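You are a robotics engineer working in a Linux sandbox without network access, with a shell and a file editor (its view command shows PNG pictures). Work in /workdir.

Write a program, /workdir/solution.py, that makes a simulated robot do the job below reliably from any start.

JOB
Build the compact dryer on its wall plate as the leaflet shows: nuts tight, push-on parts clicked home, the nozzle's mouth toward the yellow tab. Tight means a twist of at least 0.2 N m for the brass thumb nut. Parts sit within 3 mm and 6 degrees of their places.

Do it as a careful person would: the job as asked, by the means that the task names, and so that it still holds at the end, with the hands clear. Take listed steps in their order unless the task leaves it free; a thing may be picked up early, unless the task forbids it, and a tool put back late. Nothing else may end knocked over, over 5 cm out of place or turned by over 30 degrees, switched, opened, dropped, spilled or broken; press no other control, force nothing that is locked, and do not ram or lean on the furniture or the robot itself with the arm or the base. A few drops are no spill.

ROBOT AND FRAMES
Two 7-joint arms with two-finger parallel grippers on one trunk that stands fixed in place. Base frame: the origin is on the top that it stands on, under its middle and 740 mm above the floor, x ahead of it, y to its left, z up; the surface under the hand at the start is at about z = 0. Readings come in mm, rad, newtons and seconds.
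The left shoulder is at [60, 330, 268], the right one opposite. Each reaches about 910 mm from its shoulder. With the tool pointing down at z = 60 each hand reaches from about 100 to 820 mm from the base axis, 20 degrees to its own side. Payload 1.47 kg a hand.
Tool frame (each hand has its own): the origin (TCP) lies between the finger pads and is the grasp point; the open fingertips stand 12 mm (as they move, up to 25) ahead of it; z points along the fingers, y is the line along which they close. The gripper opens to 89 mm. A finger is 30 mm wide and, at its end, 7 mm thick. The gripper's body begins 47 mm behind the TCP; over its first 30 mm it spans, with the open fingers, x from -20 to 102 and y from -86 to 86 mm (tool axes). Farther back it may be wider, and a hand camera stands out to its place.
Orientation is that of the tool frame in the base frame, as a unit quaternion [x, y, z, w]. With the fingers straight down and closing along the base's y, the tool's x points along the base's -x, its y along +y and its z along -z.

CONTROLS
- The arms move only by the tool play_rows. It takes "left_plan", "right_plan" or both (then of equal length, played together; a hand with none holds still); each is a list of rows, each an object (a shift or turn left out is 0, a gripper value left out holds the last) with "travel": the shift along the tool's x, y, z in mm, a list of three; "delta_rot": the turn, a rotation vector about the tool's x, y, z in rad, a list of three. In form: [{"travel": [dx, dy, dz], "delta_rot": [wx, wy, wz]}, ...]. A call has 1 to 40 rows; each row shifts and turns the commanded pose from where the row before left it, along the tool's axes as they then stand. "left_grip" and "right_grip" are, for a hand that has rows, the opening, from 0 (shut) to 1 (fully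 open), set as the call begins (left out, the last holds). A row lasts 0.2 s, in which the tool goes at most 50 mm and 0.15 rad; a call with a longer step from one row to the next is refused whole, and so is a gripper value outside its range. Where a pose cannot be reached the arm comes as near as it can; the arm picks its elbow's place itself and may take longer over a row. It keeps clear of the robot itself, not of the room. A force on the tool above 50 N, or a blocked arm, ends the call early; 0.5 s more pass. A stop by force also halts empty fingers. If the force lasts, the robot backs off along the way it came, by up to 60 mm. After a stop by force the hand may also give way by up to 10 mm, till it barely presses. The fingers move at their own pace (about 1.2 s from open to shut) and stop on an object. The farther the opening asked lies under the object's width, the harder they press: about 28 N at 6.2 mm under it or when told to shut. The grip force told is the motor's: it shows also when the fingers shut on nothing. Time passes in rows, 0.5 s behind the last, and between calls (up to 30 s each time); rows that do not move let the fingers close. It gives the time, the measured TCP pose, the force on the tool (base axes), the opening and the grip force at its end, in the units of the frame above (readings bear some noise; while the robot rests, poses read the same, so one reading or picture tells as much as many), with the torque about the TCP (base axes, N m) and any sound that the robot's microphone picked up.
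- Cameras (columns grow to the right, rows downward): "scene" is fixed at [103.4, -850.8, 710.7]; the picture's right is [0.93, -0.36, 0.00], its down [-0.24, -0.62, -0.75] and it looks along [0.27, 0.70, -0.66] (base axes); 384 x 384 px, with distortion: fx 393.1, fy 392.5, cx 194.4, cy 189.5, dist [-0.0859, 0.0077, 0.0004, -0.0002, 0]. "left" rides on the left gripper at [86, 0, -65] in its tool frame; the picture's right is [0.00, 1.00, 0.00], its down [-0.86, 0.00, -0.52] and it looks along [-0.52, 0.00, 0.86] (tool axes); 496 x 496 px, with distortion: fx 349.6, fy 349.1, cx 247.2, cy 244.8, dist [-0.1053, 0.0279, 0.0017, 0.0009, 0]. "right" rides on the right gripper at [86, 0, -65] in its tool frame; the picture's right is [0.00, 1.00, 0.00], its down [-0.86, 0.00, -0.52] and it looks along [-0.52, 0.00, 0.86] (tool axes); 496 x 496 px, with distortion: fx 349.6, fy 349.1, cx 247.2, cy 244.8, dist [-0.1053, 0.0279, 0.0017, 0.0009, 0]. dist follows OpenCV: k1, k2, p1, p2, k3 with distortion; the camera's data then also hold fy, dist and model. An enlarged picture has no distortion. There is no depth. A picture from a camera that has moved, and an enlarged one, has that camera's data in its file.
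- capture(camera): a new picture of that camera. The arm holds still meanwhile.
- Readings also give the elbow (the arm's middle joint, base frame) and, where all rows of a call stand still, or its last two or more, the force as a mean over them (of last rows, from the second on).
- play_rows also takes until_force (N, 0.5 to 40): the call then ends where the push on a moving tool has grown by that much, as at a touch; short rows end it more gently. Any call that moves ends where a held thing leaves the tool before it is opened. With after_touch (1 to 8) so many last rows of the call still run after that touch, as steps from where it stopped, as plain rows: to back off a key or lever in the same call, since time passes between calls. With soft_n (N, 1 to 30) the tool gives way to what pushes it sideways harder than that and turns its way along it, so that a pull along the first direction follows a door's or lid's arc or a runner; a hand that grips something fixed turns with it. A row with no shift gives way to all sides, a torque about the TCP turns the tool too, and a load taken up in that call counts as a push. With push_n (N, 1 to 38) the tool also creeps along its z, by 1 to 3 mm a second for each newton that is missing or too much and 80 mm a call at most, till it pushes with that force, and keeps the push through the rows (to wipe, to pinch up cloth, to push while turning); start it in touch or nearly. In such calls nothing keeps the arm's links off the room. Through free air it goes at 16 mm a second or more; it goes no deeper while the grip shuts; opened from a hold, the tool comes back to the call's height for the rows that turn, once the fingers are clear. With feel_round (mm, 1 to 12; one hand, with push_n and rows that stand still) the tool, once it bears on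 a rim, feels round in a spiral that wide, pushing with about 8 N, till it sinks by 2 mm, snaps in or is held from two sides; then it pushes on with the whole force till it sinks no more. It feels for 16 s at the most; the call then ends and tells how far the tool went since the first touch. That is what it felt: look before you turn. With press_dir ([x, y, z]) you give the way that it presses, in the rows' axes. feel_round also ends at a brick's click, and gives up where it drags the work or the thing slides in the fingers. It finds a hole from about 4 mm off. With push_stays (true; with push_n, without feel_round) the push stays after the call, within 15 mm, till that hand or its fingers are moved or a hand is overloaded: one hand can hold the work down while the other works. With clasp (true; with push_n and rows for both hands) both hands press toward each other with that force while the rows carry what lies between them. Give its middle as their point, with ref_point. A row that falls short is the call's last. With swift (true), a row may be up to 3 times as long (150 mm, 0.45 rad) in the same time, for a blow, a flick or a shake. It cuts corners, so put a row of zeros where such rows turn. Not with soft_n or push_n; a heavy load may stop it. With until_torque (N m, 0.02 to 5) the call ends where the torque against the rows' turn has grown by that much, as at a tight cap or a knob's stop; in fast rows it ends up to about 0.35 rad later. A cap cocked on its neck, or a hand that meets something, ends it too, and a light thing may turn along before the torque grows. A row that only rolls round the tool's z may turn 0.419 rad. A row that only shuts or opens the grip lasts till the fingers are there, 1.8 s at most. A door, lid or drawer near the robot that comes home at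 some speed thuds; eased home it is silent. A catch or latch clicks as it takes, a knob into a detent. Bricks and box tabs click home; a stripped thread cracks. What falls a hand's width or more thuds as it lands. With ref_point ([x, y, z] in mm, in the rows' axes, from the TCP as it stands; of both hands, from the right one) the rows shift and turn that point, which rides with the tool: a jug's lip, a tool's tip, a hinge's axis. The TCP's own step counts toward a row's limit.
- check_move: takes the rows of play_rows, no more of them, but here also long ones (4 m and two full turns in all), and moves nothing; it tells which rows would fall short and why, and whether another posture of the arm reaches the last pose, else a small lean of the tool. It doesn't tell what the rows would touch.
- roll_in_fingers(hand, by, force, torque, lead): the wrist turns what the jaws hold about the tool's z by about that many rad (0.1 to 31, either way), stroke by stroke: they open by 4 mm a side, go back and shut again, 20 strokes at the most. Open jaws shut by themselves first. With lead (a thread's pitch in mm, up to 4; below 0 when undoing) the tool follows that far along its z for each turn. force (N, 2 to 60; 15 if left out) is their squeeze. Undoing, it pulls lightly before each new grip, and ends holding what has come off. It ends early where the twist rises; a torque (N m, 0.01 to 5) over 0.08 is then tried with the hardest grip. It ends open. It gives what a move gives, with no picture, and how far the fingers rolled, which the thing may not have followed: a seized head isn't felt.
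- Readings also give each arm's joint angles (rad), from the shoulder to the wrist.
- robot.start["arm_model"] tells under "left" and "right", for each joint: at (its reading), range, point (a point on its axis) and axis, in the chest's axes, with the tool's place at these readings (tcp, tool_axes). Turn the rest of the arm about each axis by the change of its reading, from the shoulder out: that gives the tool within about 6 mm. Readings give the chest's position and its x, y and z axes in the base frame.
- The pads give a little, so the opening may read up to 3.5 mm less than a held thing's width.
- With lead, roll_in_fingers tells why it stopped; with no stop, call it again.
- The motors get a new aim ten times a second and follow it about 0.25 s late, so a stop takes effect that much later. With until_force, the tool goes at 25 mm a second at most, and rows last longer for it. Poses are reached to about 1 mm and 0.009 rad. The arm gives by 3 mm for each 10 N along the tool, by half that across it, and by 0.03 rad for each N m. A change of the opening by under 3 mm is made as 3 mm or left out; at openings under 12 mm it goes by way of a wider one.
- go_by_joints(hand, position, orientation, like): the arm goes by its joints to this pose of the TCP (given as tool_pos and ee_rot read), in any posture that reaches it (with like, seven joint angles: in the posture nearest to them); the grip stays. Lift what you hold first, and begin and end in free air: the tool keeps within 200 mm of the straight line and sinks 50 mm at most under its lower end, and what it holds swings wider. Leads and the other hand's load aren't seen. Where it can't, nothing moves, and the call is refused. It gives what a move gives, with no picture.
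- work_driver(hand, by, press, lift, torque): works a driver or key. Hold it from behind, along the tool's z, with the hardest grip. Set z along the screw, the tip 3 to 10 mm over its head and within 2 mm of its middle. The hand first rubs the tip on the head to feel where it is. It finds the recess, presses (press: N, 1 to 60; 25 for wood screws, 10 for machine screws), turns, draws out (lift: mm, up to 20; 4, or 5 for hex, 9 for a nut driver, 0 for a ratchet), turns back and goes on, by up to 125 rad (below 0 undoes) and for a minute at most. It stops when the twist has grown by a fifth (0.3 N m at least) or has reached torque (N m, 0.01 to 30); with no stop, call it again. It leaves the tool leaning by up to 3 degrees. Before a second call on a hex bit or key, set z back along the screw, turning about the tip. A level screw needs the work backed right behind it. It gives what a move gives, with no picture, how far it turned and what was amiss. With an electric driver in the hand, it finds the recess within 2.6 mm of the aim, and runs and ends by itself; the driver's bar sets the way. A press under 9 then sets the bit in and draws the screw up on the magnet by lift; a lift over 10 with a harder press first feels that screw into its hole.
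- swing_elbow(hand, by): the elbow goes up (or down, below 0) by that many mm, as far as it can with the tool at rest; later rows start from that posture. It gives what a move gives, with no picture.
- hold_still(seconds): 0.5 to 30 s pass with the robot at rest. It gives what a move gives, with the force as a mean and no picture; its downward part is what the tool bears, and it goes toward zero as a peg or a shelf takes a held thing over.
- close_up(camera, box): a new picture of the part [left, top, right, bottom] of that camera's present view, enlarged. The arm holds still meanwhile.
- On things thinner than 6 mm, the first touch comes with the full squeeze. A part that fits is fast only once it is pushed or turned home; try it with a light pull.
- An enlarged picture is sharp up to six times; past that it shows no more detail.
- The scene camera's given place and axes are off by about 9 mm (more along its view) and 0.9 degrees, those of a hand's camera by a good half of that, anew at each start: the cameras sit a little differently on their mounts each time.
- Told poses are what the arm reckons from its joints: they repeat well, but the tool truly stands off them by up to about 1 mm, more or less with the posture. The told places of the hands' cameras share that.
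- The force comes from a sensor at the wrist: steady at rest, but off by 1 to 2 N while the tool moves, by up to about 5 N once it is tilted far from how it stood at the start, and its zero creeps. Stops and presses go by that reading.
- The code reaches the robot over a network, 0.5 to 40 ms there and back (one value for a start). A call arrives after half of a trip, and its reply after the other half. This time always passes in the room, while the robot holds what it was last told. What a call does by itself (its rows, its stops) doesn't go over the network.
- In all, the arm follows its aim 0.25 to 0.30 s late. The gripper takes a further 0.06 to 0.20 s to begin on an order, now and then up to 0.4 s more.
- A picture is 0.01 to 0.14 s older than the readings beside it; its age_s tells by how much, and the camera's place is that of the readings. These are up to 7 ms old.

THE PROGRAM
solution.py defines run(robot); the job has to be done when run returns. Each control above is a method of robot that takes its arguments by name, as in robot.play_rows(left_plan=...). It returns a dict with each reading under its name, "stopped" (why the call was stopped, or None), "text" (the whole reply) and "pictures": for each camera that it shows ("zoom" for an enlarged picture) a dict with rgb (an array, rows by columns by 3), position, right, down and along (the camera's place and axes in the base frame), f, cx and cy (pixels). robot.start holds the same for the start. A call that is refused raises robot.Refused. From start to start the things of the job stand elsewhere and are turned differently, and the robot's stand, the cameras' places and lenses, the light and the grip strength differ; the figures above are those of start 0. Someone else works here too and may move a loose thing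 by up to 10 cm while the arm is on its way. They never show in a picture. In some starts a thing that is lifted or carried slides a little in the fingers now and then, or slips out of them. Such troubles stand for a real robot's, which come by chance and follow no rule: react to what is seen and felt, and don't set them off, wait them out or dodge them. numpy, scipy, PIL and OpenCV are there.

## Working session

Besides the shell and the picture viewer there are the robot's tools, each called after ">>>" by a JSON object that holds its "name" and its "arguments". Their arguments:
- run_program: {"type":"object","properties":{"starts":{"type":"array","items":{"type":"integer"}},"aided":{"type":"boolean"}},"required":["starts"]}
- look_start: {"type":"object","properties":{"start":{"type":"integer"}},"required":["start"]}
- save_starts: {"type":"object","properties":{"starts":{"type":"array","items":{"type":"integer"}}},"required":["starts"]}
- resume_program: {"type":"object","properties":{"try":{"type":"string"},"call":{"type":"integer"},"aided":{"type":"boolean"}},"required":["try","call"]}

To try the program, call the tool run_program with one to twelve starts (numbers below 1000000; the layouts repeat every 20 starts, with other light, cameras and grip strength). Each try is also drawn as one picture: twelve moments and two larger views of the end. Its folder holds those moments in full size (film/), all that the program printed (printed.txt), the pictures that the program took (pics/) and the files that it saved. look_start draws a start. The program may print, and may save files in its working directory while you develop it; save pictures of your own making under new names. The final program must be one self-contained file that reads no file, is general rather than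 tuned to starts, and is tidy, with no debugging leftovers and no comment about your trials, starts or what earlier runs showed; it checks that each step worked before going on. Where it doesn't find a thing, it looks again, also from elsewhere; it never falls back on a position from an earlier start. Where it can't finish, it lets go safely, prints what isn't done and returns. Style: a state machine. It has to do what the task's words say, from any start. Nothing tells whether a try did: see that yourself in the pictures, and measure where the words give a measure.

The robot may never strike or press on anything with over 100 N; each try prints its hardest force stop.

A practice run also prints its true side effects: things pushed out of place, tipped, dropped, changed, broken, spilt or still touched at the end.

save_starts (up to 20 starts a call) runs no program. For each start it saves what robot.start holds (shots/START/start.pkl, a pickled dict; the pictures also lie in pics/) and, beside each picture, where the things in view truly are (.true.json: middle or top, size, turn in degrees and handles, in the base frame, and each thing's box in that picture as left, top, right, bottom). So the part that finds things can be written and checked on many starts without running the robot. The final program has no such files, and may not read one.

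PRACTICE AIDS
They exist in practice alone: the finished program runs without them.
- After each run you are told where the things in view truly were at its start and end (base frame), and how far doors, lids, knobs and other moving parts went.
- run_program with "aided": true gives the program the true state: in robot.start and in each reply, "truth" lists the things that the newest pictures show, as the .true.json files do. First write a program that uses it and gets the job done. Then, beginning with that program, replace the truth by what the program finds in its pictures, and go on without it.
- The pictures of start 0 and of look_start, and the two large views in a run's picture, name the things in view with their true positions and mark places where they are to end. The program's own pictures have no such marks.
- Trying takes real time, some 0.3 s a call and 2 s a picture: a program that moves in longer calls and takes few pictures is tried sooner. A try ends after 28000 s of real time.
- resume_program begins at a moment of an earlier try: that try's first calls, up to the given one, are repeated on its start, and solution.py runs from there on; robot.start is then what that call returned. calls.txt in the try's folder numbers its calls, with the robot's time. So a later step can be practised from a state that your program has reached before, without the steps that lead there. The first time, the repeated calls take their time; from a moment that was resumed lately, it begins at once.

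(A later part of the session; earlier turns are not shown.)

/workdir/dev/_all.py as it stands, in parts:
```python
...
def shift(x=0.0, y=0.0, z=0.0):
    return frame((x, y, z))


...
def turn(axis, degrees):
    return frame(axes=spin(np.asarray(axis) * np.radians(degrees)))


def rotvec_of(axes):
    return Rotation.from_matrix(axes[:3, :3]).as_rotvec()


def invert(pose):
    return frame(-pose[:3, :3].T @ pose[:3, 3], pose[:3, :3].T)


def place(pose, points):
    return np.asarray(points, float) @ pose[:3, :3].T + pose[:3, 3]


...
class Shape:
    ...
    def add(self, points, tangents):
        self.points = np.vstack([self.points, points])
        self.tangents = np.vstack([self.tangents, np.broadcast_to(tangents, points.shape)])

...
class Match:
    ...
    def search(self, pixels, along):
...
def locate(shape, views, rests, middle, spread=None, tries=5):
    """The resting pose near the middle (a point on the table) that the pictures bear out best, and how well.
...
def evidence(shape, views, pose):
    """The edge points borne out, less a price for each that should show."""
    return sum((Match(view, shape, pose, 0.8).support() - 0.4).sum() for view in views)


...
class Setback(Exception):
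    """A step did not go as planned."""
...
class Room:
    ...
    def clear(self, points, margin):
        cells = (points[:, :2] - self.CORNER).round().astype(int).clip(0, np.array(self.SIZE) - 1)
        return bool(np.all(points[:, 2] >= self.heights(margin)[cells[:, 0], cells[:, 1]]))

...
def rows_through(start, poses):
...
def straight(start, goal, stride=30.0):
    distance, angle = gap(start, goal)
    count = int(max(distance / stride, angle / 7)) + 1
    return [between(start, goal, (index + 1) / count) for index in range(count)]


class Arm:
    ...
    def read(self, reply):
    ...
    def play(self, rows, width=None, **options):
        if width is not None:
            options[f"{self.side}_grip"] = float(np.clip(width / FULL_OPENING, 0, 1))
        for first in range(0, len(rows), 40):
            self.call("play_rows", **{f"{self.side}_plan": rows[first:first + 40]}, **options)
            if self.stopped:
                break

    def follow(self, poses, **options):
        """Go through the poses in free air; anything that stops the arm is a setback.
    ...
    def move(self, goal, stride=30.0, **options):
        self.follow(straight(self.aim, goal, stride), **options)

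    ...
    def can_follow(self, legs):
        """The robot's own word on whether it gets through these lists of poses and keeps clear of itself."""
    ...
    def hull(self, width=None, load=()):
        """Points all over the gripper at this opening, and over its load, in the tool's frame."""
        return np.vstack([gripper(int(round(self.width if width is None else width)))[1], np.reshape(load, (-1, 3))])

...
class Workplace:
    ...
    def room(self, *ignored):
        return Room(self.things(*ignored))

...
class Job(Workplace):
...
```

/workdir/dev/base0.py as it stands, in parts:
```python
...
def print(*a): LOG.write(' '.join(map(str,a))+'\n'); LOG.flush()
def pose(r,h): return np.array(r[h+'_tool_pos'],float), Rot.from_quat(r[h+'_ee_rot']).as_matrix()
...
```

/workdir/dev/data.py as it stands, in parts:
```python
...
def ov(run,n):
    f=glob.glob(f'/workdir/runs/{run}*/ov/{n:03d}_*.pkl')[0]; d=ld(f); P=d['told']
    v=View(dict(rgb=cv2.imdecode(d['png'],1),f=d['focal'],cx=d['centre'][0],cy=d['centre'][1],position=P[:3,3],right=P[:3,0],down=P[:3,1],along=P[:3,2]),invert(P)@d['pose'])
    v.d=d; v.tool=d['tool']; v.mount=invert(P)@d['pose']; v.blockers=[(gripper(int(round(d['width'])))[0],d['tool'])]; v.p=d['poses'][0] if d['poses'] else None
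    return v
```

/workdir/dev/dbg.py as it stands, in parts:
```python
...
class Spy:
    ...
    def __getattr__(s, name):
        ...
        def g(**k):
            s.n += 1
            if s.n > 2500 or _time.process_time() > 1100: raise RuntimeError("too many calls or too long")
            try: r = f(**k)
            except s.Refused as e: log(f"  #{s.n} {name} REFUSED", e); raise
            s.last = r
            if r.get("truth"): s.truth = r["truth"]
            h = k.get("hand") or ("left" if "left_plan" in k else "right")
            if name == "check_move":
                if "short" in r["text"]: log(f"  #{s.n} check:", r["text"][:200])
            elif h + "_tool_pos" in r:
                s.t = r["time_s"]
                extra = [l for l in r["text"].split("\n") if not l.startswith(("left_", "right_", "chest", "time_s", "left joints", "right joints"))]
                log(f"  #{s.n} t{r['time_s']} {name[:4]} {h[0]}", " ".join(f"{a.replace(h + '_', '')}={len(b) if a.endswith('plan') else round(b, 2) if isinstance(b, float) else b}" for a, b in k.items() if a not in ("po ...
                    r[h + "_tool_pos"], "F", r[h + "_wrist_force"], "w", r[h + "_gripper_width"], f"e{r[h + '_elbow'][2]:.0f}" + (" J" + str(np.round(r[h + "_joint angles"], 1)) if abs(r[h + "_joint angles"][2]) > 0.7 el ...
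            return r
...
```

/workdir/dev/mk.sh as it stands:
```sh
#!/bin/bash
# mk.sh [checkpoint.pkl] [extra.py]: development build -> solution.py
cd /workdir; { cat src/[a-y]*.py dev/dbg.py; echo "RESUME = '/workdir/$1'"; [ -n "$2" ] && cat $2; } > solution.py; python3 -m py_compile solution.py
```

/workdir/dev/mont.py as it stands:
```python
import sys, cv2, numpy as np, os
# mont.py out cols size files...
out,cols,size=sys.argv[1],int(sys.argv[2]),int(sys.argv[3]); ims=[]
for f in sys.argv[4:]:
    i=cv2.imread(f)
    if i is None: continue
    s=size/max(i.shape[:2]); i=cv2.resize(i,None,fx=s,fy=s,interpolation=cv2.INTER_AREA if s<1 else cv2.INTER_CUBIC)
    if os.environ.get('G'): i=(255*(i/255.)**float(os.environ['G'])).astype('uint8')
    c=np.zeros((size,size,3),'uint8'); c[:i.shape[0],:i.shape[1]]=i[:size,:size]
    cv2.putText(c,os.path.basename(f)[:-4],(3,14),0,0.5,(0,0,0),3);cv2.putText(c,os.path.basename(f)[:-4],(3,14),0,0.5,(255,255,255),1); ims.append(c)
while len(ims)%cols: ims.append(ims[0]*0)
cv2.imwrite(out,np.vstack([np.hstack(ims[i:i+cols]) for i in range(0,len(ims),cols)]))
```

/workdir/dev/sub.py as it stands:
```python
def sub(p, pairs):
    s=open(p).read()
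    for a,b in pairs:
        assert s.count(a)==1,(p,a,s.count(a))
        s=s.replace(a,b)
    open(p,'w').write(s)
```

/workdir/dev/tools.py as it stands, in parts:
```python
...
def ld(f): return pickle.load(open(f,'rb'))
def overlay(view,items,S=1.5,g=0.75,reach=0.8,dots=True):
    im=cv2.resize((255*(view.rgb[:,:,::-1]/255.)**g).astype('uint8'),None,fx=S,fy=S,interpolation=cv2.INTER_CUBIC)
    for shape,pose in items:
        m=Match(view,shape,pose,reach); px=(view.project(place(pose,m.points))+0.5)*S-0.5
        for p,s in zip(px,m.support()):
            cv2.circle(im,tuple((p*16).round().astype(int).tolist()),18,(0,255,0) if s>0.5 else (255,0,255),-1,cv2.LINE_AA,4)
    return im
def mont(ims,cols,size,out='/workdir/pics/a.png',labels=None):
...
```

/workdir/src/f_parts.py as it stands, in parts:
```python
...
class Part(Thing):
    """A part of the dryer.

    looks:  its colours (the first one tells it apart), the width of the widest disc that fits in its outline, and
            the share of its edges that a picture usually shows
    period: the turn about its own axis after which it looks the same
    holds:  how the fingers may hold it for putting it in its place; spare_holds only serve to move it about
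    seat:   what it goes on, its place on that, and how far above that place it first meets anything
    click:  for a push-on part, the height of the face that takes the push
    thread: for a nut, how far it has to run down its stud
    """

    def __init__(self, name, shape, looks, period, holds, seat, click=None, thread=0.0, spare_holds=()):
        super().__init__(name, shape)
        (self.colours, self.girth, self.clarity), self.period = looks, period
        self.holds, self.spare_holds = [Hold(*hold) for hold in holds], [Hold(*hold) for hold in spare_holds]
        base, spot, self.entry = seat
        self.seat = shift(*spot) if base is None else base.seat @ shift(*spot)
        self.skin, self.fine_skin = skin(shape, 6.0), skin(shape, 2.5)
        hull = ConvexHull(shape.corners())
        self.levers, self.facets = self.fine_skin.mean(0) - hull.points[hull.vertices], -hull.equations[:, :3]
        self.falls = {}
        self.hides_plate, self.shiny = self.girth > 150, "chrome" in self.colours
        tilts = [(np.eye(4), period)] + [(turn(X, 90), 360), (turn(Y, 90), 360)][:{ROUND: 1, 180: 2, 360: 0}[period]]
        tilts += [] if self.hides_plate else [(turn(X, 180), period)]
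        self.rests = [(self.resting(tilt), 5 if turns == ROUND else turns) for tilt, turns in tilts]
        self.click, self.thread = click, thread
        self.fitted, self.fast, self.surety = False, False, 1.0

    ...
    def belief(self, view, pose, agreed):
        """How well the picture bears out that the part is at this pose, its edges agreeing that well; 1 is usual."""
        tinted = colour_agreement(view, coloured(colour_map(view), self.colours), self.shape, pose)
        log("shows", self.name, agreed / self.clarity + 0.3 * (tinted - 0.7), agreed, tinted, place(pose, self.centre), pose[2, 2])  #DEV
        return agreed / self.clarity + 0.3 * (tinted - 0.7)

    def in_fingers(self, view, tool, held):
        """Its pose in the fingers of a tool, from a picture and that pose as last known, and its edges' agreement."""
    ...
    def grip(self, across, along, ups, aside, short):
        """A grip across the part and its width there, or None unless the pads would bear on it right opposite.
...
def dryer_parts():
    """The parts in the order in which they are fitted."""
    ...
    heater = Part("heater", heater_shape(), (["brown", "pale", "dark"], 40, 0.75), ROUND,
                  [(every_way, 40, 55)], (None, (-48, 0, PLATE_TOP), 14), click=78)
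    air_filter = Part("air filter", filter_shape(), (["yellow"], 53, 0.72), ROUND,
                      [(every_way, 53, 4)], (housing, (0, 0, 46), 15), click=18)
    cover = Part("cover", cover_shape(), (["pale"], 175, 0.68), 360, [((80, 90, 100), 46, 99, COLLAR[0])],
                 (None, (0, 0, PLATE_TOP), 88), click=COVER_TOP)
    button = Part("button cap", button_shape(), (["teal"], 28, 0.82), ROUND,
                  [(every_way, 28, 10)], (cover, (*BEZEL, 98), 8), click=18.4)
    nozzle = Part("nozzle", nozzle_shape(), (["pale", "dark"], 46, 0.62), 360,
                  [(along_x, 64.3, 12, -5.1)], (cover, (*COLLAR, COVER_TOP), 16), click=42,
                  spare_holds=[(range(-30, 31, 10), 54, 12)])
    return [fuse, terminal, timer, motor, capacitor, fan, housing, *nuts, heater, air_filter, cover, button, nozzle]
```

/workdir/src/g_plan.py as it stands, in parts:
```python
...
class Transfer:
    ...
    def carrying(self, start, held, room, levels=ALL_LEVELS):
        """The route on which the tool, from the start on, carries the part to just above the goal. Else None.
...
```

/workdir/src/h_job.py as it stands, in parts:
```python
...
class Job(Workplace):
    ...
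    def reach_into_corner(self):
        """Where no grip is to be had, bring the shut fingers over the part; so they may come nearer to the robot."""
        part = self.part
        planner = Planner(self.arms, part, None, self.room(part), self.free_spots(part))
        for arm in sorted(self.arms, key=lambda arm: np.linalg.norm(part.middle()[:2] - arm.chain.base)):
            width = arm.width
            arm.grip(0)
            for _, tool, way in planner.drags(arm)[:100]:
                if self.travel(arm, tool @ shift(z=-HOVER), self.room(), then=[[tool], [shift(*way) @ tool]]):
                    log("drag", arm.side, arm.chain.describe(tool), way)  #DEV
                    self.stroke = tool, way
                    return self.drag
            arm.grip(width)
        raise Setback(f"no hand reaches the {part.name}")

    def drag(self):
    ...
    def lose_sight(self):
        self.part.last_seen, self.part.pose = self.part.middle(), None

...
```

```bash
cd /workdir; python3 - <<'E'
exec(open('dev/sub.py').read())
sub('src/f_parts.py',[("click=None, thread=0.0, spare_holds=()):","click=None, thread=0.0, shiny=False, spare_holds=()):"),
("""        self.hides_plate, self.shiny = self.girth > 150, "chrome" in self.colours
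""","""        self.click, self.thread, self.shiny, self.hides_plate = click, thread, shiny, self.girth > 150
"""),("""        self.click, self.thread = click, thread
""",""),
("click=42,\n                  spare_holds","click=42, shiny=True,\n                  spare_holds"),
("""    thread: for a nut, how far it has to run down its stud
""","""    thread: for a nut, how far it has to run down its stud
    shiny:  it mirrors the table when seen from the side, so that its colours needn't show
"""),
("""        log("shows", self.name""","""        tinted = max(tinted, 0.7 * self.shiny)
        log("shows", self.name""")])
sub('src/h_job.py',[("""            arm.grip(width)
        raise Setback(f"no hand reaches""","""            arm.grip(width)
        self.lose_sight()
        raise Setback(f"no hand reaches""")])
E
cat > dev/t_rec.py <<'E'
exec(open('/workdir/dev/data.py').read())
import re
def log(*a): pass
parts={p.name:p for p in dryer_parts()}
names=sys.argv[1].split(',')
for run in sys.argv[2:]:
  for r in sorted(glob.glob(f'/workdir/runs/{run}*')):
    L=open(r+'/log.txt').read().split('\n'); r=os.path.basename(r); out=[]
    for i,l in enumerate(L):
        m=re.match(r'shows ([a-z ]+) ([-\d.]+) ',l)
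        if not m or m[1] not in names or float(m[2])<0.6: continue
        o=re.match(r'  ov(\d+)',L[i+1]) or re.match(r'  ov(\d+)',L[i-1])
        if not o: continue
        v=ov(r,int(o[1])); part=parts[m[1]]; mid=place(v.p,part.centre)*(1,1,0)
        res=[locate(part.shape,[v],[rest],mid) for rest in part.rests]
        out.append(f"{o[1]}:{m[2]}>"+"/".join(f"{a/part.clarity:.2f}({evidence(part.shape,[v],p):.0f})" for p,a in res))
    print(r,*out,flush=True)
E
python3 dev/t_rec.py nozzle 027 037 & python3 dev/t_rec.py "fan housing" 027 > /tmp/o.txt; wait; cat /tmp/o.txt
```

```text
027_start80 031:1.0>0.79(33)/0.42(-68) 127:1.19>1.05(78)/0.38(-53) 129:1.01>0.92(56)/0.30(-68)
027_start82 029:1.07>0.83(34)/0.49(-31) 143:1.15>1.03(90)/0.41(-53) 145:0.95>0.90(51)/0.33(-67)
027_start87 023:1.12>1.05(80)/0.44(-45) 119:1.09>1.03(79)/0.39(-61)
027_start89 005:1.02>1.10(91)/0.35(-81) 152:1.28>1.05(80)/0.35(-63) 154:0.91>0.85(42)/0.44(-56)
027_start92 004:0.91>0.95(72)/0.36(-72) 134:1.41>1.32(101)/0.39(-45) 136:0.99>0.96(64)/0.38(-66)
027_start94 005:0.6>0.49(-36)/0.50(-35) 029:0.99>0.93(63)/0.46(-44) 184:1.14>1.07(49)/0.33(-54) 186:1.05>1.00(50)/0.56(-14) 187:1.16>1.06(47)/0.46(-32) 188:0.91>0.76(18)/0.97(74) 196:0.65>0.66(3)/0.98(110) 197:0.69>0.72(18)/1.00(100) 202:1.28>0.57(-15)/1.11(140) 204:1.22>0.60(-10)/1.00(112) 212:0.93>0.56(-18)/1.01(95) 214:0.97>0.38(-56)/0.31(-74) 216:1.02>0.43(-46)/0.34(-70) 218:1.04>0.97(65)/0.36(-65) 219:0.6>0.55(-19)/0.72(17) 227:0.68>0.48(-40)/1.08(134) 228:0.63>0.63(-4)/0.92(67) 234:0.71>0.47(-37)/1.03(101)
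027_start95 011:0.76>0.69(11)/0.62(-7) 024:1.08>1.12(106)/0.45(-45) 115:1.03>1.01(78)/0.26(-101) 117:1.08>1.01(72)/0.40(-55)
027_start96 024:1.1>1.07(102)/0.39(-65) 168:1.11>1.06(84)/0.42(-58)
027_start97 006:0.73>0.71(17)/0.54(-33) 012:0.66>0.59(-9)/0.52(-20) 022:0.96>0.84(44)/0.39(-62)
027_start99 010:1.04>1.03(86)/0.41(-61)
037_start94 001:1.1>1.04(45)/0.56(-15) 003:0.76>0.61(-8)/0.91(71) 009:0.62>0.70(10)/1.13(127) 010:0.91>0.76(16)/0.96(56)
027_start80 002:1.11>1.06(232)/0.40(-57) 076:1.19>1.14(230)/0.32(-79)
027_start82 002:1.15>1.09(231)/0.39(-52) 090:1.14>0.98(174)/0.35(-63)
027_start87 008:1.11>1.06(225)/0.39(-54) 075:1.17>1.10(234)/0.35(-63)
027_start89 038:1.14>1.07(170)/0.48(-19) 088:1.15>0.98(178)/0.29(-81)
027_start92 014:1.32>1.24(204)/0.51(-13) 086:1.18>1.08(207)/0.25(-85)
027_start94 004:1.04>0.98(187)/0.38(-56) 116:1.1>1.02(194)/0.25(-89)
027_start95 010:1.03>0.98(189)/0.42(-47) 074:1.1>0.90(138)/0.29(-84)
027_start96 004:1.15>1.08(190)/0.53(-8) 103:1.19>1.03(189)/0.28(-80)
027_start97 005:1.18>1.11(222)/0.44(-35) 102:1.18>1.07(204)/0.20(-99)
027_start99 030:1.08>1.01(176)/0.34(-65)
```

```bash
cd /workdir; sed -i 's/(\["pale", "dark"\], 46, 0.62)/(["pale", "dark"], 46, 0.58)/' src/f_parts.py; cat > /tmp/t4.py <<'E'
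exec(open('/workdir/dev/data.py').read())
def log(*a): pass
np.set_printoptions(precision=1,suppress=True)
parts={p.name:p for p in dryer_parts()}; ims=[];labels=[]
for f in sorted(glob.glob('/workdir/runs/02[57]*/ov/*_hold.pkl')):
    r=f.split('/')[-3]; n=int(os.path.basename(f)[:3])
    if ld(f)['part']!='nozzle': continue
    v=ov(r,n); part=parts['nozzle']; held=v.d['held']; tool=v.tool; ref=invert(tool)@v.p
    h,a=part.in_fingers(v,tool,held)
    print(r,n,f'{a/part.clarity:.2f}',(h-ref)[:3,3],np.degrees(rotvec_of(h@invert(ref))))
    ims.append(overlay(v,[(part.shape,tool@h)],1)); labels.append(f'{r[4:]} {n}')
mont(ims[:12],4,330,labels=labels)
E
python3 /tmp/t4.py; grep -n "def mont" -A3 dev/tools.py | head -5
```

```text
025_start45 125 1.35 [-0.  0.  0.] [ 0.  -0.   0.2]
025_start45 128 1.19 [-0.1  0.   0. ] [ 0.  -0.2  0.5]
025_start48 120 1.25 [-0.1 -0.   0. ] [-0.  -0.  -0.1]
025_start48 122 1.16 [-0. -0.  0.] [-0. -0. -0.]
025_start58 141 1.20 [ 0.  0. -0.] [ 0.  -0.   0.1]
025_start58 143 1.20 [-0.1 -0.   0. ] [-0.   0.  -0.4]
027_start80 128 1.03 [ 0.  0. -0.] [ 0.  -0.  -0.2]
027_start80 130 1.14 [-0.1 -0.   0.1] [-0.  0. -0.]
027_start80 133 1.09 [-0.1 -0.1  0.1] [0.  0.1 0.3]
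027_start82 144 1.30 [ 0.  0. -0.] [-0. -0.  0.]
027_start82 146 1.20 [ 0. -0. -0.] [ 0.  -0.  -2.5]
027_start87 120 1.29 [-0. -0. -0.] [ 0.  -0.   0.1]
027_start89 153 1.06 [-0.  0.  0.] [-0.   0.  -0.1]
027_start89 155 1.10 [-0.  0.  0.] [-0.  -0.1 -1.4]
027_start92 135 1.20 [0. 0. 0.] [-0.  0. -0.]
027_start92 137 1.28 [-0.  0.  0.] [0.  0.  0.1]
027_start92 140 1.11 [-0.  0.  0.] [-0.   0.   0.2]
027_start94 203 1.06 [ 0.1  0.  -0.5] [-0.1 -0.8 -0.1]
027_start94 205 1.15 [0.8 0.1 0.1] [ 0.2 -1.2 -0.1]
027_start94 213 1.08 [ 0.1 -0.1  0. ] [-0.5 -0.7 -0.7]
027_start94 215 1.03 [ 0. -0. -0.] [-0.2  0.   0. ]
027_start94 217 1.19 [0.  0.2 0.1] [ 0.1  0.1 -0.4]
027_start94 235 0.94 [ 0.2  0.6 -0.4] [-1.4 -0.7 -8.6]
027_start95 116 1.08 [ 0.  0. -0.] [0. 0. 0.]
027_start95 118 1.23 [-0.  0. -0.] [0.  0.1 0.3]
027_start95 121 1.17 [-0.1  0.   0. ] [0.  0.1 0.3]
027_start96 169 1.22 [-0.  0.  0.] [0.  0.  0.1]
13:def mont(ims,cols,size,out='/workdir/pics/a.png',labels=None):
14-    o=[]
15-    for k,i in enumerate(ims):
16-        s=size/max(i.shape[:2]); i=cv2.resize(i,None,fx=s,fy=s,interpolation=cv2.INTER_AREA if s<1 else cv2.INTER_CUBIC)
```

```bash
cd /workdir; python3 dev/mont.py pics/a.png 4 330 runs/027_start94/ov/{202,203,204,205,212,213,214,215,216,217,218,235}_*.jpg; awk '/ov202/{f=1} f' runs/027_start94/log.txt | grep "SETBACK\|transfer" | cut -c1-150 | head
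```

```text
transfer nozzle left False 54.1 80.1 pick [-79.63 253.72  32.46  81.11  -0.17   0.03] put [-68.05 503.73  32.2  -91.78  -1.13   0.04] [ 257.42 -133.96
transfer nozzle right False 54.1 80.1 pick [ 46.48 261.81  38.74 -26.31   0.08   0.16] put [ 47.74 261.39  39.82  39.88  -0.39   0.47] [ 236.36 -122.6
SETBACK the nozzle is not where it was wall 1628 cpu 444 TRUE [191.0, -156.0, 21.0] [108.0]
transfer nozzle left False 67.79 89.0 pick [-74.45 508.89  30.22  30.86  -0.22   0.27] put [-73.73 502.01  36.13 -90.37  -1.13   0.01] [ 214.94 -155.0
transfer nozzle left False 66.85 89.0 pick [-74.65 500.33  39.61 -89.53   0.    -0.26] put [-74.71 505.28  36.25  -0.04  -0.    -0.01] [ 193.93 -135.5
transfer nozzle left False 67.79 89.0 pick [-74.52 510.48  35.86  -4.97  -0.23   0.62] put [-73.44 502.88  26.14 -90.55  -0.96   0.01] [ 198.19 -160.7
transfer nozzle left True 64.3 89.0 pick [-74.54 505.22  31.77 117.91   0.    -0.  ] put [-43.63 347.81 133.56 133.47  -0.    -0.  ] [316.84  89.89 10
SETBACK the left arm did not get there: stopped in row 6 (left hand): the held thing left the tool; the commanded pose is now the measured one wall 17
transfer nozzle left False 53.64 79.64 pick [-80.84 388.09  32.54  21.82  -0.02   0.18] put [-68.05 506.16  31.76 -91.51  -1.13   0.03] [ 257.81 -136.
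SETBACK the left arm did not get there: stopped in row 5 (left hand): the held thing left the tool; the commanded pose is now the measured one wall 17
```

View /workdir/pics/a.png

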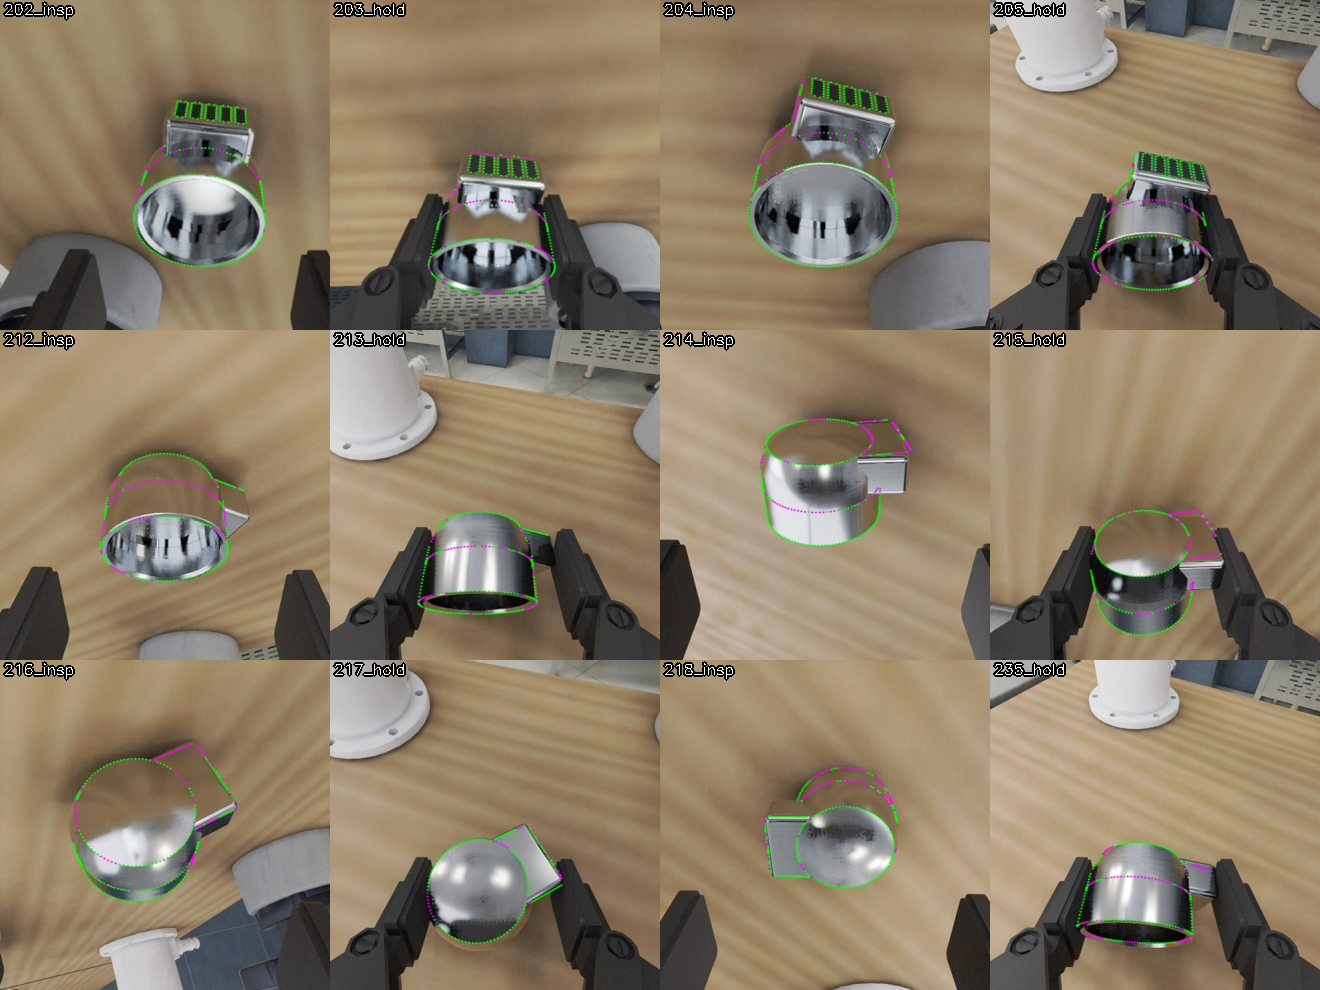

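```bash
cd /workdir; python3 - <<'E'
import glob,re,collections
tot=collections.Counter()
for r in sorted(glob.glob('runs/02[3-7]*')+glob.glob('runs/037*')):
    try: L=open(r+'/log.txt').read().split('\n')
    except: continue
    tr=None; n=0; ev=[]; t0=None; carried=0
    for i,l in enumerate(L):
        if l.startswith('transfer'): tr=l
        m=re.match(r'  #\d+ t([\d.]+)',l)
        if m: t=float(m[1])
        if l.startswith('STATE carry'): n+=1; t0=t; tot[l[12:]]+=1
        if 'left the tool' in l and l.startswith('  #') and tr:
            p=tr.split(' pick ')[0][9:]
            w=re.search(r' w ([\d.]+)',l)[1]; z=re.search(r'\[([^\]]*)\] F',l)[1]
            ev.append(f'    carry{n} {p} after {t-t0:.1f}s w={w} at {z}')
        if l.startswith('SLIPPED'): ev.append(f'    carry{n} slid {tr.split(" pick ")[0][9:]}')
        if l.startswith('SETBACK') and 'slipped out' in l: ev.append(f'    carry{n} OUT {tr.split(" pick ")[0][9:]}')
    if n: print(r[5:],n,'carries'); print(*ev,sep='\n') if ev else 0
print(tot)
E
```

```text
023_start22 20 carries
    carry5 slid terminal block left True 32 58
    carry19 slid nozzle left False 54 80
023_start23 22 carries
    carry5 terminal block left False 32.0 44.0 after 2.2s w=20.0 at 403.6, -203.6, 91.1
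023_start24 17 carries
    carry16 thumb nut left True 24.8 50.8 after 2.0s w=12.7 at 287.8, -49.9, 109.0
    carry17 slid thumb nut left False 24.8 50.8
    carry17 OUT thumb nut left False 24.8 50.8
023_start37 7 carries
    carry1 slid fuse carrier left False 32.0 58.0
024_start22 16 carries
    carry4 slid fuse carrier right False 14.0 40.0
    carry7 slid terminal block right False 32.0 58.0
    carry8 slid terminal block left True 32 58
024_start26 26 carries
    carry4 slid terminal block right False 32.0 58.0
    carry6 slid terminal block right False 32.0 58.0
    carry9 timer right False 36.0 62.0 after 5.0s w=24.0 at 345.2, 15.2, 91.7
    carry16 capacitor right False 27.0 53.0 after 1.7s w=14.7 at 150.5, 56.9, 95.4
    carry18 capacitor left False 27.0 53.0 after 6.1s w=14.7 at 256.4, 24.8, 383.8
025_start43 24 carries
    carry8 slid timer right False 42.0 68.0
025_start44 20 carries
    carry4 slid terminal block left False 32.0 58.0
025_start45 26 carries
025_start48 20 carries
    carry1 slid fuse carrier right False 26.0 52.0
025_start58 24 carries
    carry1 fuse carrier right False 26.0 52.0 after 2.4s w=14.0 at 272.6, 195.3, 87.9
    carry9 slid capacitor left False 26.72 52.72
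    carry10 slid capacitor left True 27 53
026_start61 20 carries
026_start63 26 carries
    carry7 terminal block right True 32 58 after 2.7s w=20.0 at 255.6, -69.4, 95.0
    carry24 slid cover left True 46 72
026_start64 26 carries
    carry18 air filter right True 53 79 after 5.2s w=40.9 at 449.6, 48.9, 155.1
    carry20 cover left True 46 72 after 1.4s w=34.1 at 350.3, 351.2, 231.1
    carry21 cover left True 46 72 after 2.5s w=34.1 at 370.4, 274.8, 250.5
    carry22 cover left True 46 72 after 1.4s w=34.1 at 357.7, 290.6, 232.4
    carry26 slid nozzle left True 64.3 89.0
026_start66 20 carries
026_start67 13 carries
    carry13 thumb nut left True 24.8 50.8 after 1.6s w=12.9 at 412.0, 17.0, 126.0
026_start69 17 carries
    carry1 slid fuse carrier left False 26.0 52.0
    carry6 slid terminal block left True 32 58
    carry8 timer right True 36 62 after 5.2s w=24.1 at 354.1, -168.9, 107.7
    carry9 slid timer left False 28.0 54.0
    carry10 slid timer right True 36 62
    carry17 thumb nut right True 24.8 50.8 after 1.5s w=13.0 at 435.0, -344.0, 127.7
026_start70 20 carries
    carry7 slid motor left True 46 72
026_start71 22 carries
026_start72 16 carries
    carry5 timer right False 36.0 62.0 after 10.1s w=23.6 at 214.5, 103.5, 44.8
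    carry6 slid timer right True 36 62
    carry16 heater left False 40.0 66.0 after 2.3s w=27.5 at 359.1, 151.5, 128.9
026_start73 22 carries
027_start80 22 carries
    carry1 slid fuse carrier left False 26.0 52.0
027_start82 23 carries
    carry16 thumb nut right True 24.8 50.8 after 2.0s w=12.7 at 471.3, 72.4, 127.4
    carry22 slid nozzle left False 54 80
027_start87 19 carries
027_start89 22 carries
027_start92 21 carries
027_start94 33 carries
    carry4 slid fuse carrier right True 26 52
    carry6 terminal block left True 32 58 after 5.1s w=20.1 at 303.3, 30.4, 78.1
    carry7 slid terminal block right False 32.0 58.0
    carry12 slid capacitor left True 27 53
    carry19 heater left True 40 66 after 2.4s w=28.5 at 297.2, -14.5, 173.6
    carry25 nozzle right False 54 80 after 2.6s w=42.0 at 179.9, 116.1, 102.6
    carry28 slid nozzle left False 67.79 89.0
    carry29 slid nozzle left False 66.85 89.0
    carry31 nozzle left True 64.3 89.0 after 1.8s w=52.8 at 197.0, -154.3, 161.4
    carry32 nozzle left False 53.64 79.64 after 1.5s w=41.7 at 125.0, -59.6, 95.3
    carry33 slid nozzle left False 67.58 89.0
027_start95 20 carries
027_start96 22 carries
    carry3 terminal block left False 32.0 58.0 after 1.8s w=19.9 at 262.5, -167.6, 92.9
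    carry10 capacitor left True 27 53 after 2.3s w=14.7 at 319.8, -131.9, 116.4
027_start97 26 carries
    carry3 slid fuse carrier left False 26.0 52.0
027_start99 3 carries
037_start94 1 carries
    carry1 nozzle right False 54 80 after 3.3s w=42.0 at 211.9, 77.4, 170.8
Counter({'fuse carrier': 85, 'terminal block': 83, 'thumb nut': 75, 'timer': 70, 'heater': 53, 'capacitor': 41, 'nozzle': 41, 'motor': 39, 'fan housing': 39, 'fan': 37, 'air filter': 26, 'cover': 24, 'button cap': 23})
```

```bash
cd /workdir; nproc; cat > dev/drop2.py <<'E'

# ---- practice only: let each part fall once, somewhere along a carry
_carry, _DONE, _RNG = Job.carry, set(), [None]
def carry(self):
    if _RNG[0] is None: _RNG[0] = np.random.default_rng(int(abs(self.plate.pose[1, 3] * 1000)) + SEED)
    r, arm = _RNG[0], self.arm
    if self.part not in _DONE and self.parts.index(self.part) in DROP and (self.transfer.final or r.random() < 0.5):
        poses = self.transfer.carrying(arm.aim, self.held, self.room())
        if poses and arm.can_follow([poses]):
            cut = int(r.integers(min(4, len(poses) - 1), len(poses)))
            arm.follow(poses[:cut])
            _DONE.add(self.part); log("DROPPING", self.part.name, cut, len(poses), place(arm.pose @ self.held, self.part.centre))
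            pinch = arm.aim @ shift(z=15)
            tilt = r.uniform(-25, 25) * (not self.part.hides_plate)
            if not self.room().clear(place(pinch @ turn(Y, tilt) @ shift(z=-15), arm.hull(self.transfer.width + 8, place(self.held, self.part.skin))), 4): tilt = 0
            arm.move(pinch @ turn(Y, tilt) @ shift(z=-15))
            way = (poses[min(cut + 1, len(poses) - 1)] - poses[cut - 1])[:3, 3] * (1, 1, 0)
            arm.play(rows_through(arm.aim, straight(arm.aim, shift(*way) @ arm.aim)), self.transfer.width + 5)
            arm.grip(self.transfer.width + 12)
            raise Setback("dropped on purpose")
    return _carry(self)
Job.carry = carry
SEED, DROP = 1, range(3, 14)
E
sed -i 's/if s.n > 2500 or _time.process_time() > 1100/if s.n > 5000 or _time.process_time() > 2500/' dev/dbg.py; dev/mk.sh none dev/drop2.py
```

```text
2
```

>>> {"name": "run_program", "arguments": {"starts": [103,105,110,116], "aided": true}}

```text
start 103: the program ran to its end; ended at 2143 s after 1311 calls; force stops 3, the hardest at 70 N; side effects: none; picture: runs/038_start103/film.png
truly, at the start (base frame, mm): white capacitor middle [463.0, 4.0, 26.0], turned -5.0 degrees; fan motor middle [484.0, -474.0, 27.0], turned -146.0 degrees; black fan housing middle [398.0, -322.0, 30.0], turned -84.0 degrees; blue timer middle [108.0, -9.0, 14.0], turned -86.0 degrees; green terminal block middle [393.0, -493.0, 8.0], turned -43.0 degrees; red fuse carrier middle [311.0, 139.0, 7.0], turned 127.0 degrees; orange fan middle [212.0, -339.0, 11.0], turned -167.0 degrees; brass thumb nut middle [91.0, -187.0, 10.0], turned 179.0 degrees; brass thumb nut middle [74.0, -109.0, 10.0], turned 7.0 degrees; yellow air filter middle [268.0, -199.0, 9.0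], turned 32.0 degrees; brown heater middle [280.0, 388.0, 20.0], turned -85.0 degrees; white dryer cover middle [447.0, 320.0, 56.0], turned -5.0 degrees; air nozzle middle [142.0, 99.0, 21.0], turned -79.0 degrees; teal button cap middle [401.0, 173.0, 10.0], turned 16.0 degrees; dryer leaflet middle [589.0, -60.0, 133.0], turned -90.0 degrees; dryer wall plate middle [307.0, -10.0, 41.0], turned -90.0 degrees
truly, at the end (base frame, mm): white capacitor middle [207.0, -351.0, 45.0], turned -62.0 degrees; fan motor middle [302.0, -322.0, 39.0], turned -150.0 degrees; black fan housing middle [403.0, -332.0, 30.0], turned -83.0 degrees; blue timer middle [246.0, -394.0, 32.0], turned -135.0 degrees; green terminal block middle [176.0, -312.0, 41.0], turned -135.0 degrees; red fuse carrier middle [269.0, -232.0, 41.0], turned -135.0 degrees; orange fan middle [280.0, 177.0, 11.0], turned 122.0 degrees; brass thumb nut middle [91.0, -187.0, 10.0], turned 179.0 degrees; brass thumb nut middle [74.0, -109.0, 10.0], turned 7.0 degrees; brown heater middle [280.0, 388.0, 20.0], turned -85.0 degrees; white dryer cover middle [447.0, 321.0, 56.0], turned -5.0 degrees; air nozzle middle [142.0, 99.0, 21.0], turned -79.0 degrees; teal button cap middle [401.0, 173.0, 10.0], turned 16.0 degrees; white valve head middle [365.0, 640.0, 26.0], turned -90.0 degrees; white valve head middle [365.0, 590.0, 26.0], turned -90.0 degrees; white valve head middle [365.0, 540.0, 26.0], turned -90.0 degrees
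Not fitted: fan, fan housing, thumb nut, thumb nut, heater, air filter, cover, button cap, nozzle (the plate was not found).

start 105: the program ran to its end; ended at 1118 s after 794 calls; force stops 0; side effects: none; picture: runs/038_start105/film.png
truly, at the start (base frame, mm): white capacitor middle [360.0, -114.0, 26.0], turned -167.0 degrees; black fan housing middle [464.0, -250.0, 30.0], turned -90.0 degrees; blue timer middle [179.0, 38.0, 14.0], turned -4.0 degrees; green terminal block middle [480.0, -124.0, 8.0], turned 92.0 degrees; orange fan middle [359.0, -211.0, 11.0], turned -38.0 degrees; brass thumb nut middle [165.0, -223.0, 10.0], turned 64.0 degrees; brass thumb nut middle [440.0, -353.0, 10.0], turned 36.0 degrees; yellow air filter middle [233.0, -364.0, 9.0], turned -162.0 degrees; brown heater middle [429.0, 200.0, 20.0], turned 156.0 degrees; white dryer cover middle [516.0, 421.0, 56.0], turned 143.0 degrees; air nozzle middle [275.0, 277.0, 21.0], turned 147.0 degrees; teal button cap middle [505.0, 130.0, 10.0], turned 103.0 degrees; dryer wall plate middle [357.0, 40.0, 41.0], turned -90.0 degrees; dryer leaflet middle [642.0, 38.0, 133.0], turned -88.0 degrees
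truly, at the end (base frame, mm): white capacitor middle [354.0, -26.0, 30.0], turned 23.0 degrees; fan motor middle [402.0, 62.0, 31.0], turned -10.0 degrees; black fan housing middle [391.0, 62.0, 53.0], turned -89.0 degrees; blue timer middle [413.0, -28.0, 25.0], turned -90.0 degrees; green terminal block middle [305.0, -20.0, 18.0], turned 91.0 degrees; red fuse carrier middle [315.0, 102.0, 20.0], turned -90.0 degrees; brass thumb nut middle [174.0, -207.0, 10.0], turned 67.0 degrees; brass thumb nut middle [440.0, -353.0, 10.0], turned 36.0 degrees; yellow air filter middle [233.0, -364.0, 9.0], turned -162.0 degrees; brown heater middle [429.0, 200.0, 20.0], turned 156.0 degrees; white dryer cover middle [516.0, 421.0, 56.0], turned 143.0 degrees; air nozzle middle [275.0, 277.0, 21.0], turned 147.0 degrees; teal button cap middle [505.0, 130.0, 10.0], turned 103.0 degrees; dryer wall plate middle [357.0, 40.0, 41.0], turned -90.0 degrees
Not fitted: thumb nut, thumb nut, heater, air filter, cover, button cap, nozzle (the left hand can't rise).

start 110: the program ran to its end; ended at 3247 s after 1441 calls; force stops 0; side effects: none; picture: runs/038_start110/film.png
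truly, at the start (base frame, mm): white capacitor middle [207.0, -59.0, 26.0], turned -94.0 degrees; fan motor middle [272.0, -219.0, 27.0], turned 77.0 degrees; black fan housing middle [467.0, -335.0, 30.0], turned 171.0 degrees; blue timer middle [142.0, -36.0, 14.0], turned -175.0 degrees; green terminal block middle [198.0, 96.0, 8.0], turned 35.0 degrees; red fuse carrier middle [371.0, 255.0, 7.0], turned 109.0 degrees; orange fan middle [327.0, -344.0, 11.0], turned -118.0 degrees; brass thumb nut middle [127.0, 102.0, 10.0], turned -147.0 degrees; brass thumb nut middle [337.0, -73.0, 10.0], turned -32.0 degrees; yellow air filter middle [370.0, -164.0, 9.0], turned -131.0 degrees; brown heater middle [442.0, 337.0, 20.0], turned 177.0 degrees; white dryer cover middle [419.0, 505.0, 56.0], turned -82.0 degrees; air nozzle middle [177.0, 407.0, 21.0], turned 91.0 degrees; teal button cap middle [232.0, 313.0, 10.0], turned -25.0 degrees; dryer leaflet middle [620.0, 52.0, 133.0], turned -90.0 degrees; dryer wall plate middle [357.0, 90.0, 41.0], turned -90.0 degrees
truly, at the end (base frame, mm): white capacitor middle [353.0, 25.0, 30.0], turned 36.0 degrees; black fan housing middle [391.0, 112.0, 53.0], turned -91.0 degrees; blue timer middle [413.0, 22.0, 25.0], turned 90.0 degrees; green terminal block middle [305.0, 30.0, 18.0], turned -90.0 degrees; red fuse carrier middle [315.0, 152.0, 20.0], turned -90.0 degrees; orange fan middle [402.0, 112.0, 53.0], turned -179.0 degrees; brass thumb nut middle [378.0, 39.0, 15.0], turned 36.0 degrees; brass thumb nut middle [220.0, -121.0, 10.0], turned -24.0 degrees; yellow air filter middle [370.0, -164.0, 9.0], turned -131.0 degrees; brown heater middle [442.0, 337.0, 20.0], turned 177.0 degrees; white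 dryer cover middle [419.0, 505.0, 56.0], turned -82.0 degrees; air nozzle middle [176.0, 407.0, 21.0], turned 91.0 degrees; teal button cap middle [232.0, 313.0, 10.0], turned -25.0 degrees; white valve head middle [415.0, 640.0, 26.0], turned -90.0 degrees; white valve head middle [415.0, 690.0, 26.0], turned -90.0 degrees; blue valve knob middle [330.0, 659.0, 8.0], turned -90.0 degrees
Not fitted: thumb nut, thumb nut, heater, air filter, cover, button cap, nozzle (no hand reaches the thumb nut).

start 116: the program ran to its end; ended at 4816 s after 2344 calls; force stops 0; side effects: none; picture: runs/038_start116/film.png
truly, at the start (base frame, mm): white capacitor middle [259.0, -246.0, 26.0], turned 97.0 degrees; fan motor middle [117.0, 51.0, 27.0], turned -114.0 degrees; black fan housing middle [468.0, -194.0, 30.0], turned -93.0 degrees; blue timer middle [444.0, -87.0, 14.0], turned -74.0 degrees; green terminal block middle [254.0, -181.0, 8.0], turned 143.0 degrees; red fuse carrier middle [242.0, 439.0, 7.0], turned -120.0 degrees; orange fan middle [348.0, -120.0, 11.0], turned 34.0 degrees; brass thumb nut middle [348.0, -316.0, 10.0], turned 121.0 degrees; brass thumb nut middle [229.0, -68.0, 10.0], turned -67.0 degrees; yellow air filter middle [427.0, -389.0, 9.0], turned -131.0 degrees; brown heater middle [307.0, 287.0, 20.0], turned 76.0 degrees; white dryer cover middle [493.0, 431.0, 56.0], turned -83.0 degrees; air nozzle middle [156.0, 139.0, 21.0], turned 166.0 degrees; teal button cap middle [430.0, 259.0, 10.0], turned -72.0 degrees; dryer wall plate middle [357.0, 90.0, 41.0], turned -90.0 degrees; dryer leaflet middle [647.0, -43.0, 133.0], turned -91.0 degrees
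truly, at the end (base frame, mm): white dryer cover middle [359.0, 88.0, 60.0], turned -94.0 degrees; air nozzle middle [306.0, 92.0, 121.0], turned -95.0 degrees; teal button cap middle [315.0, 149.0, 111.0], turned 4.0 degrees; white valve head middle [415.0, 640.0, 26.0], turned -90.0 degrees; white valve head middle [415.0, 690.0, 26.0], turned -90.0 degrees; blue valve knob middle [330.0, 659.0, 8.0], turned -90.0 degrees; white valve head middle [415.0, 740.0, 26.0], turned -90.0 degrees; blue valve knob middle [330.0, 727.0, 8.0], turned -90.0 degrees; orange flow limiter middle [255.0, 661.0, 9.0], turned -85.0 degrees; blue valve knob middle [330.0, 795.0, 8.0], turned -90.0 degrees
The dryer is built.
```

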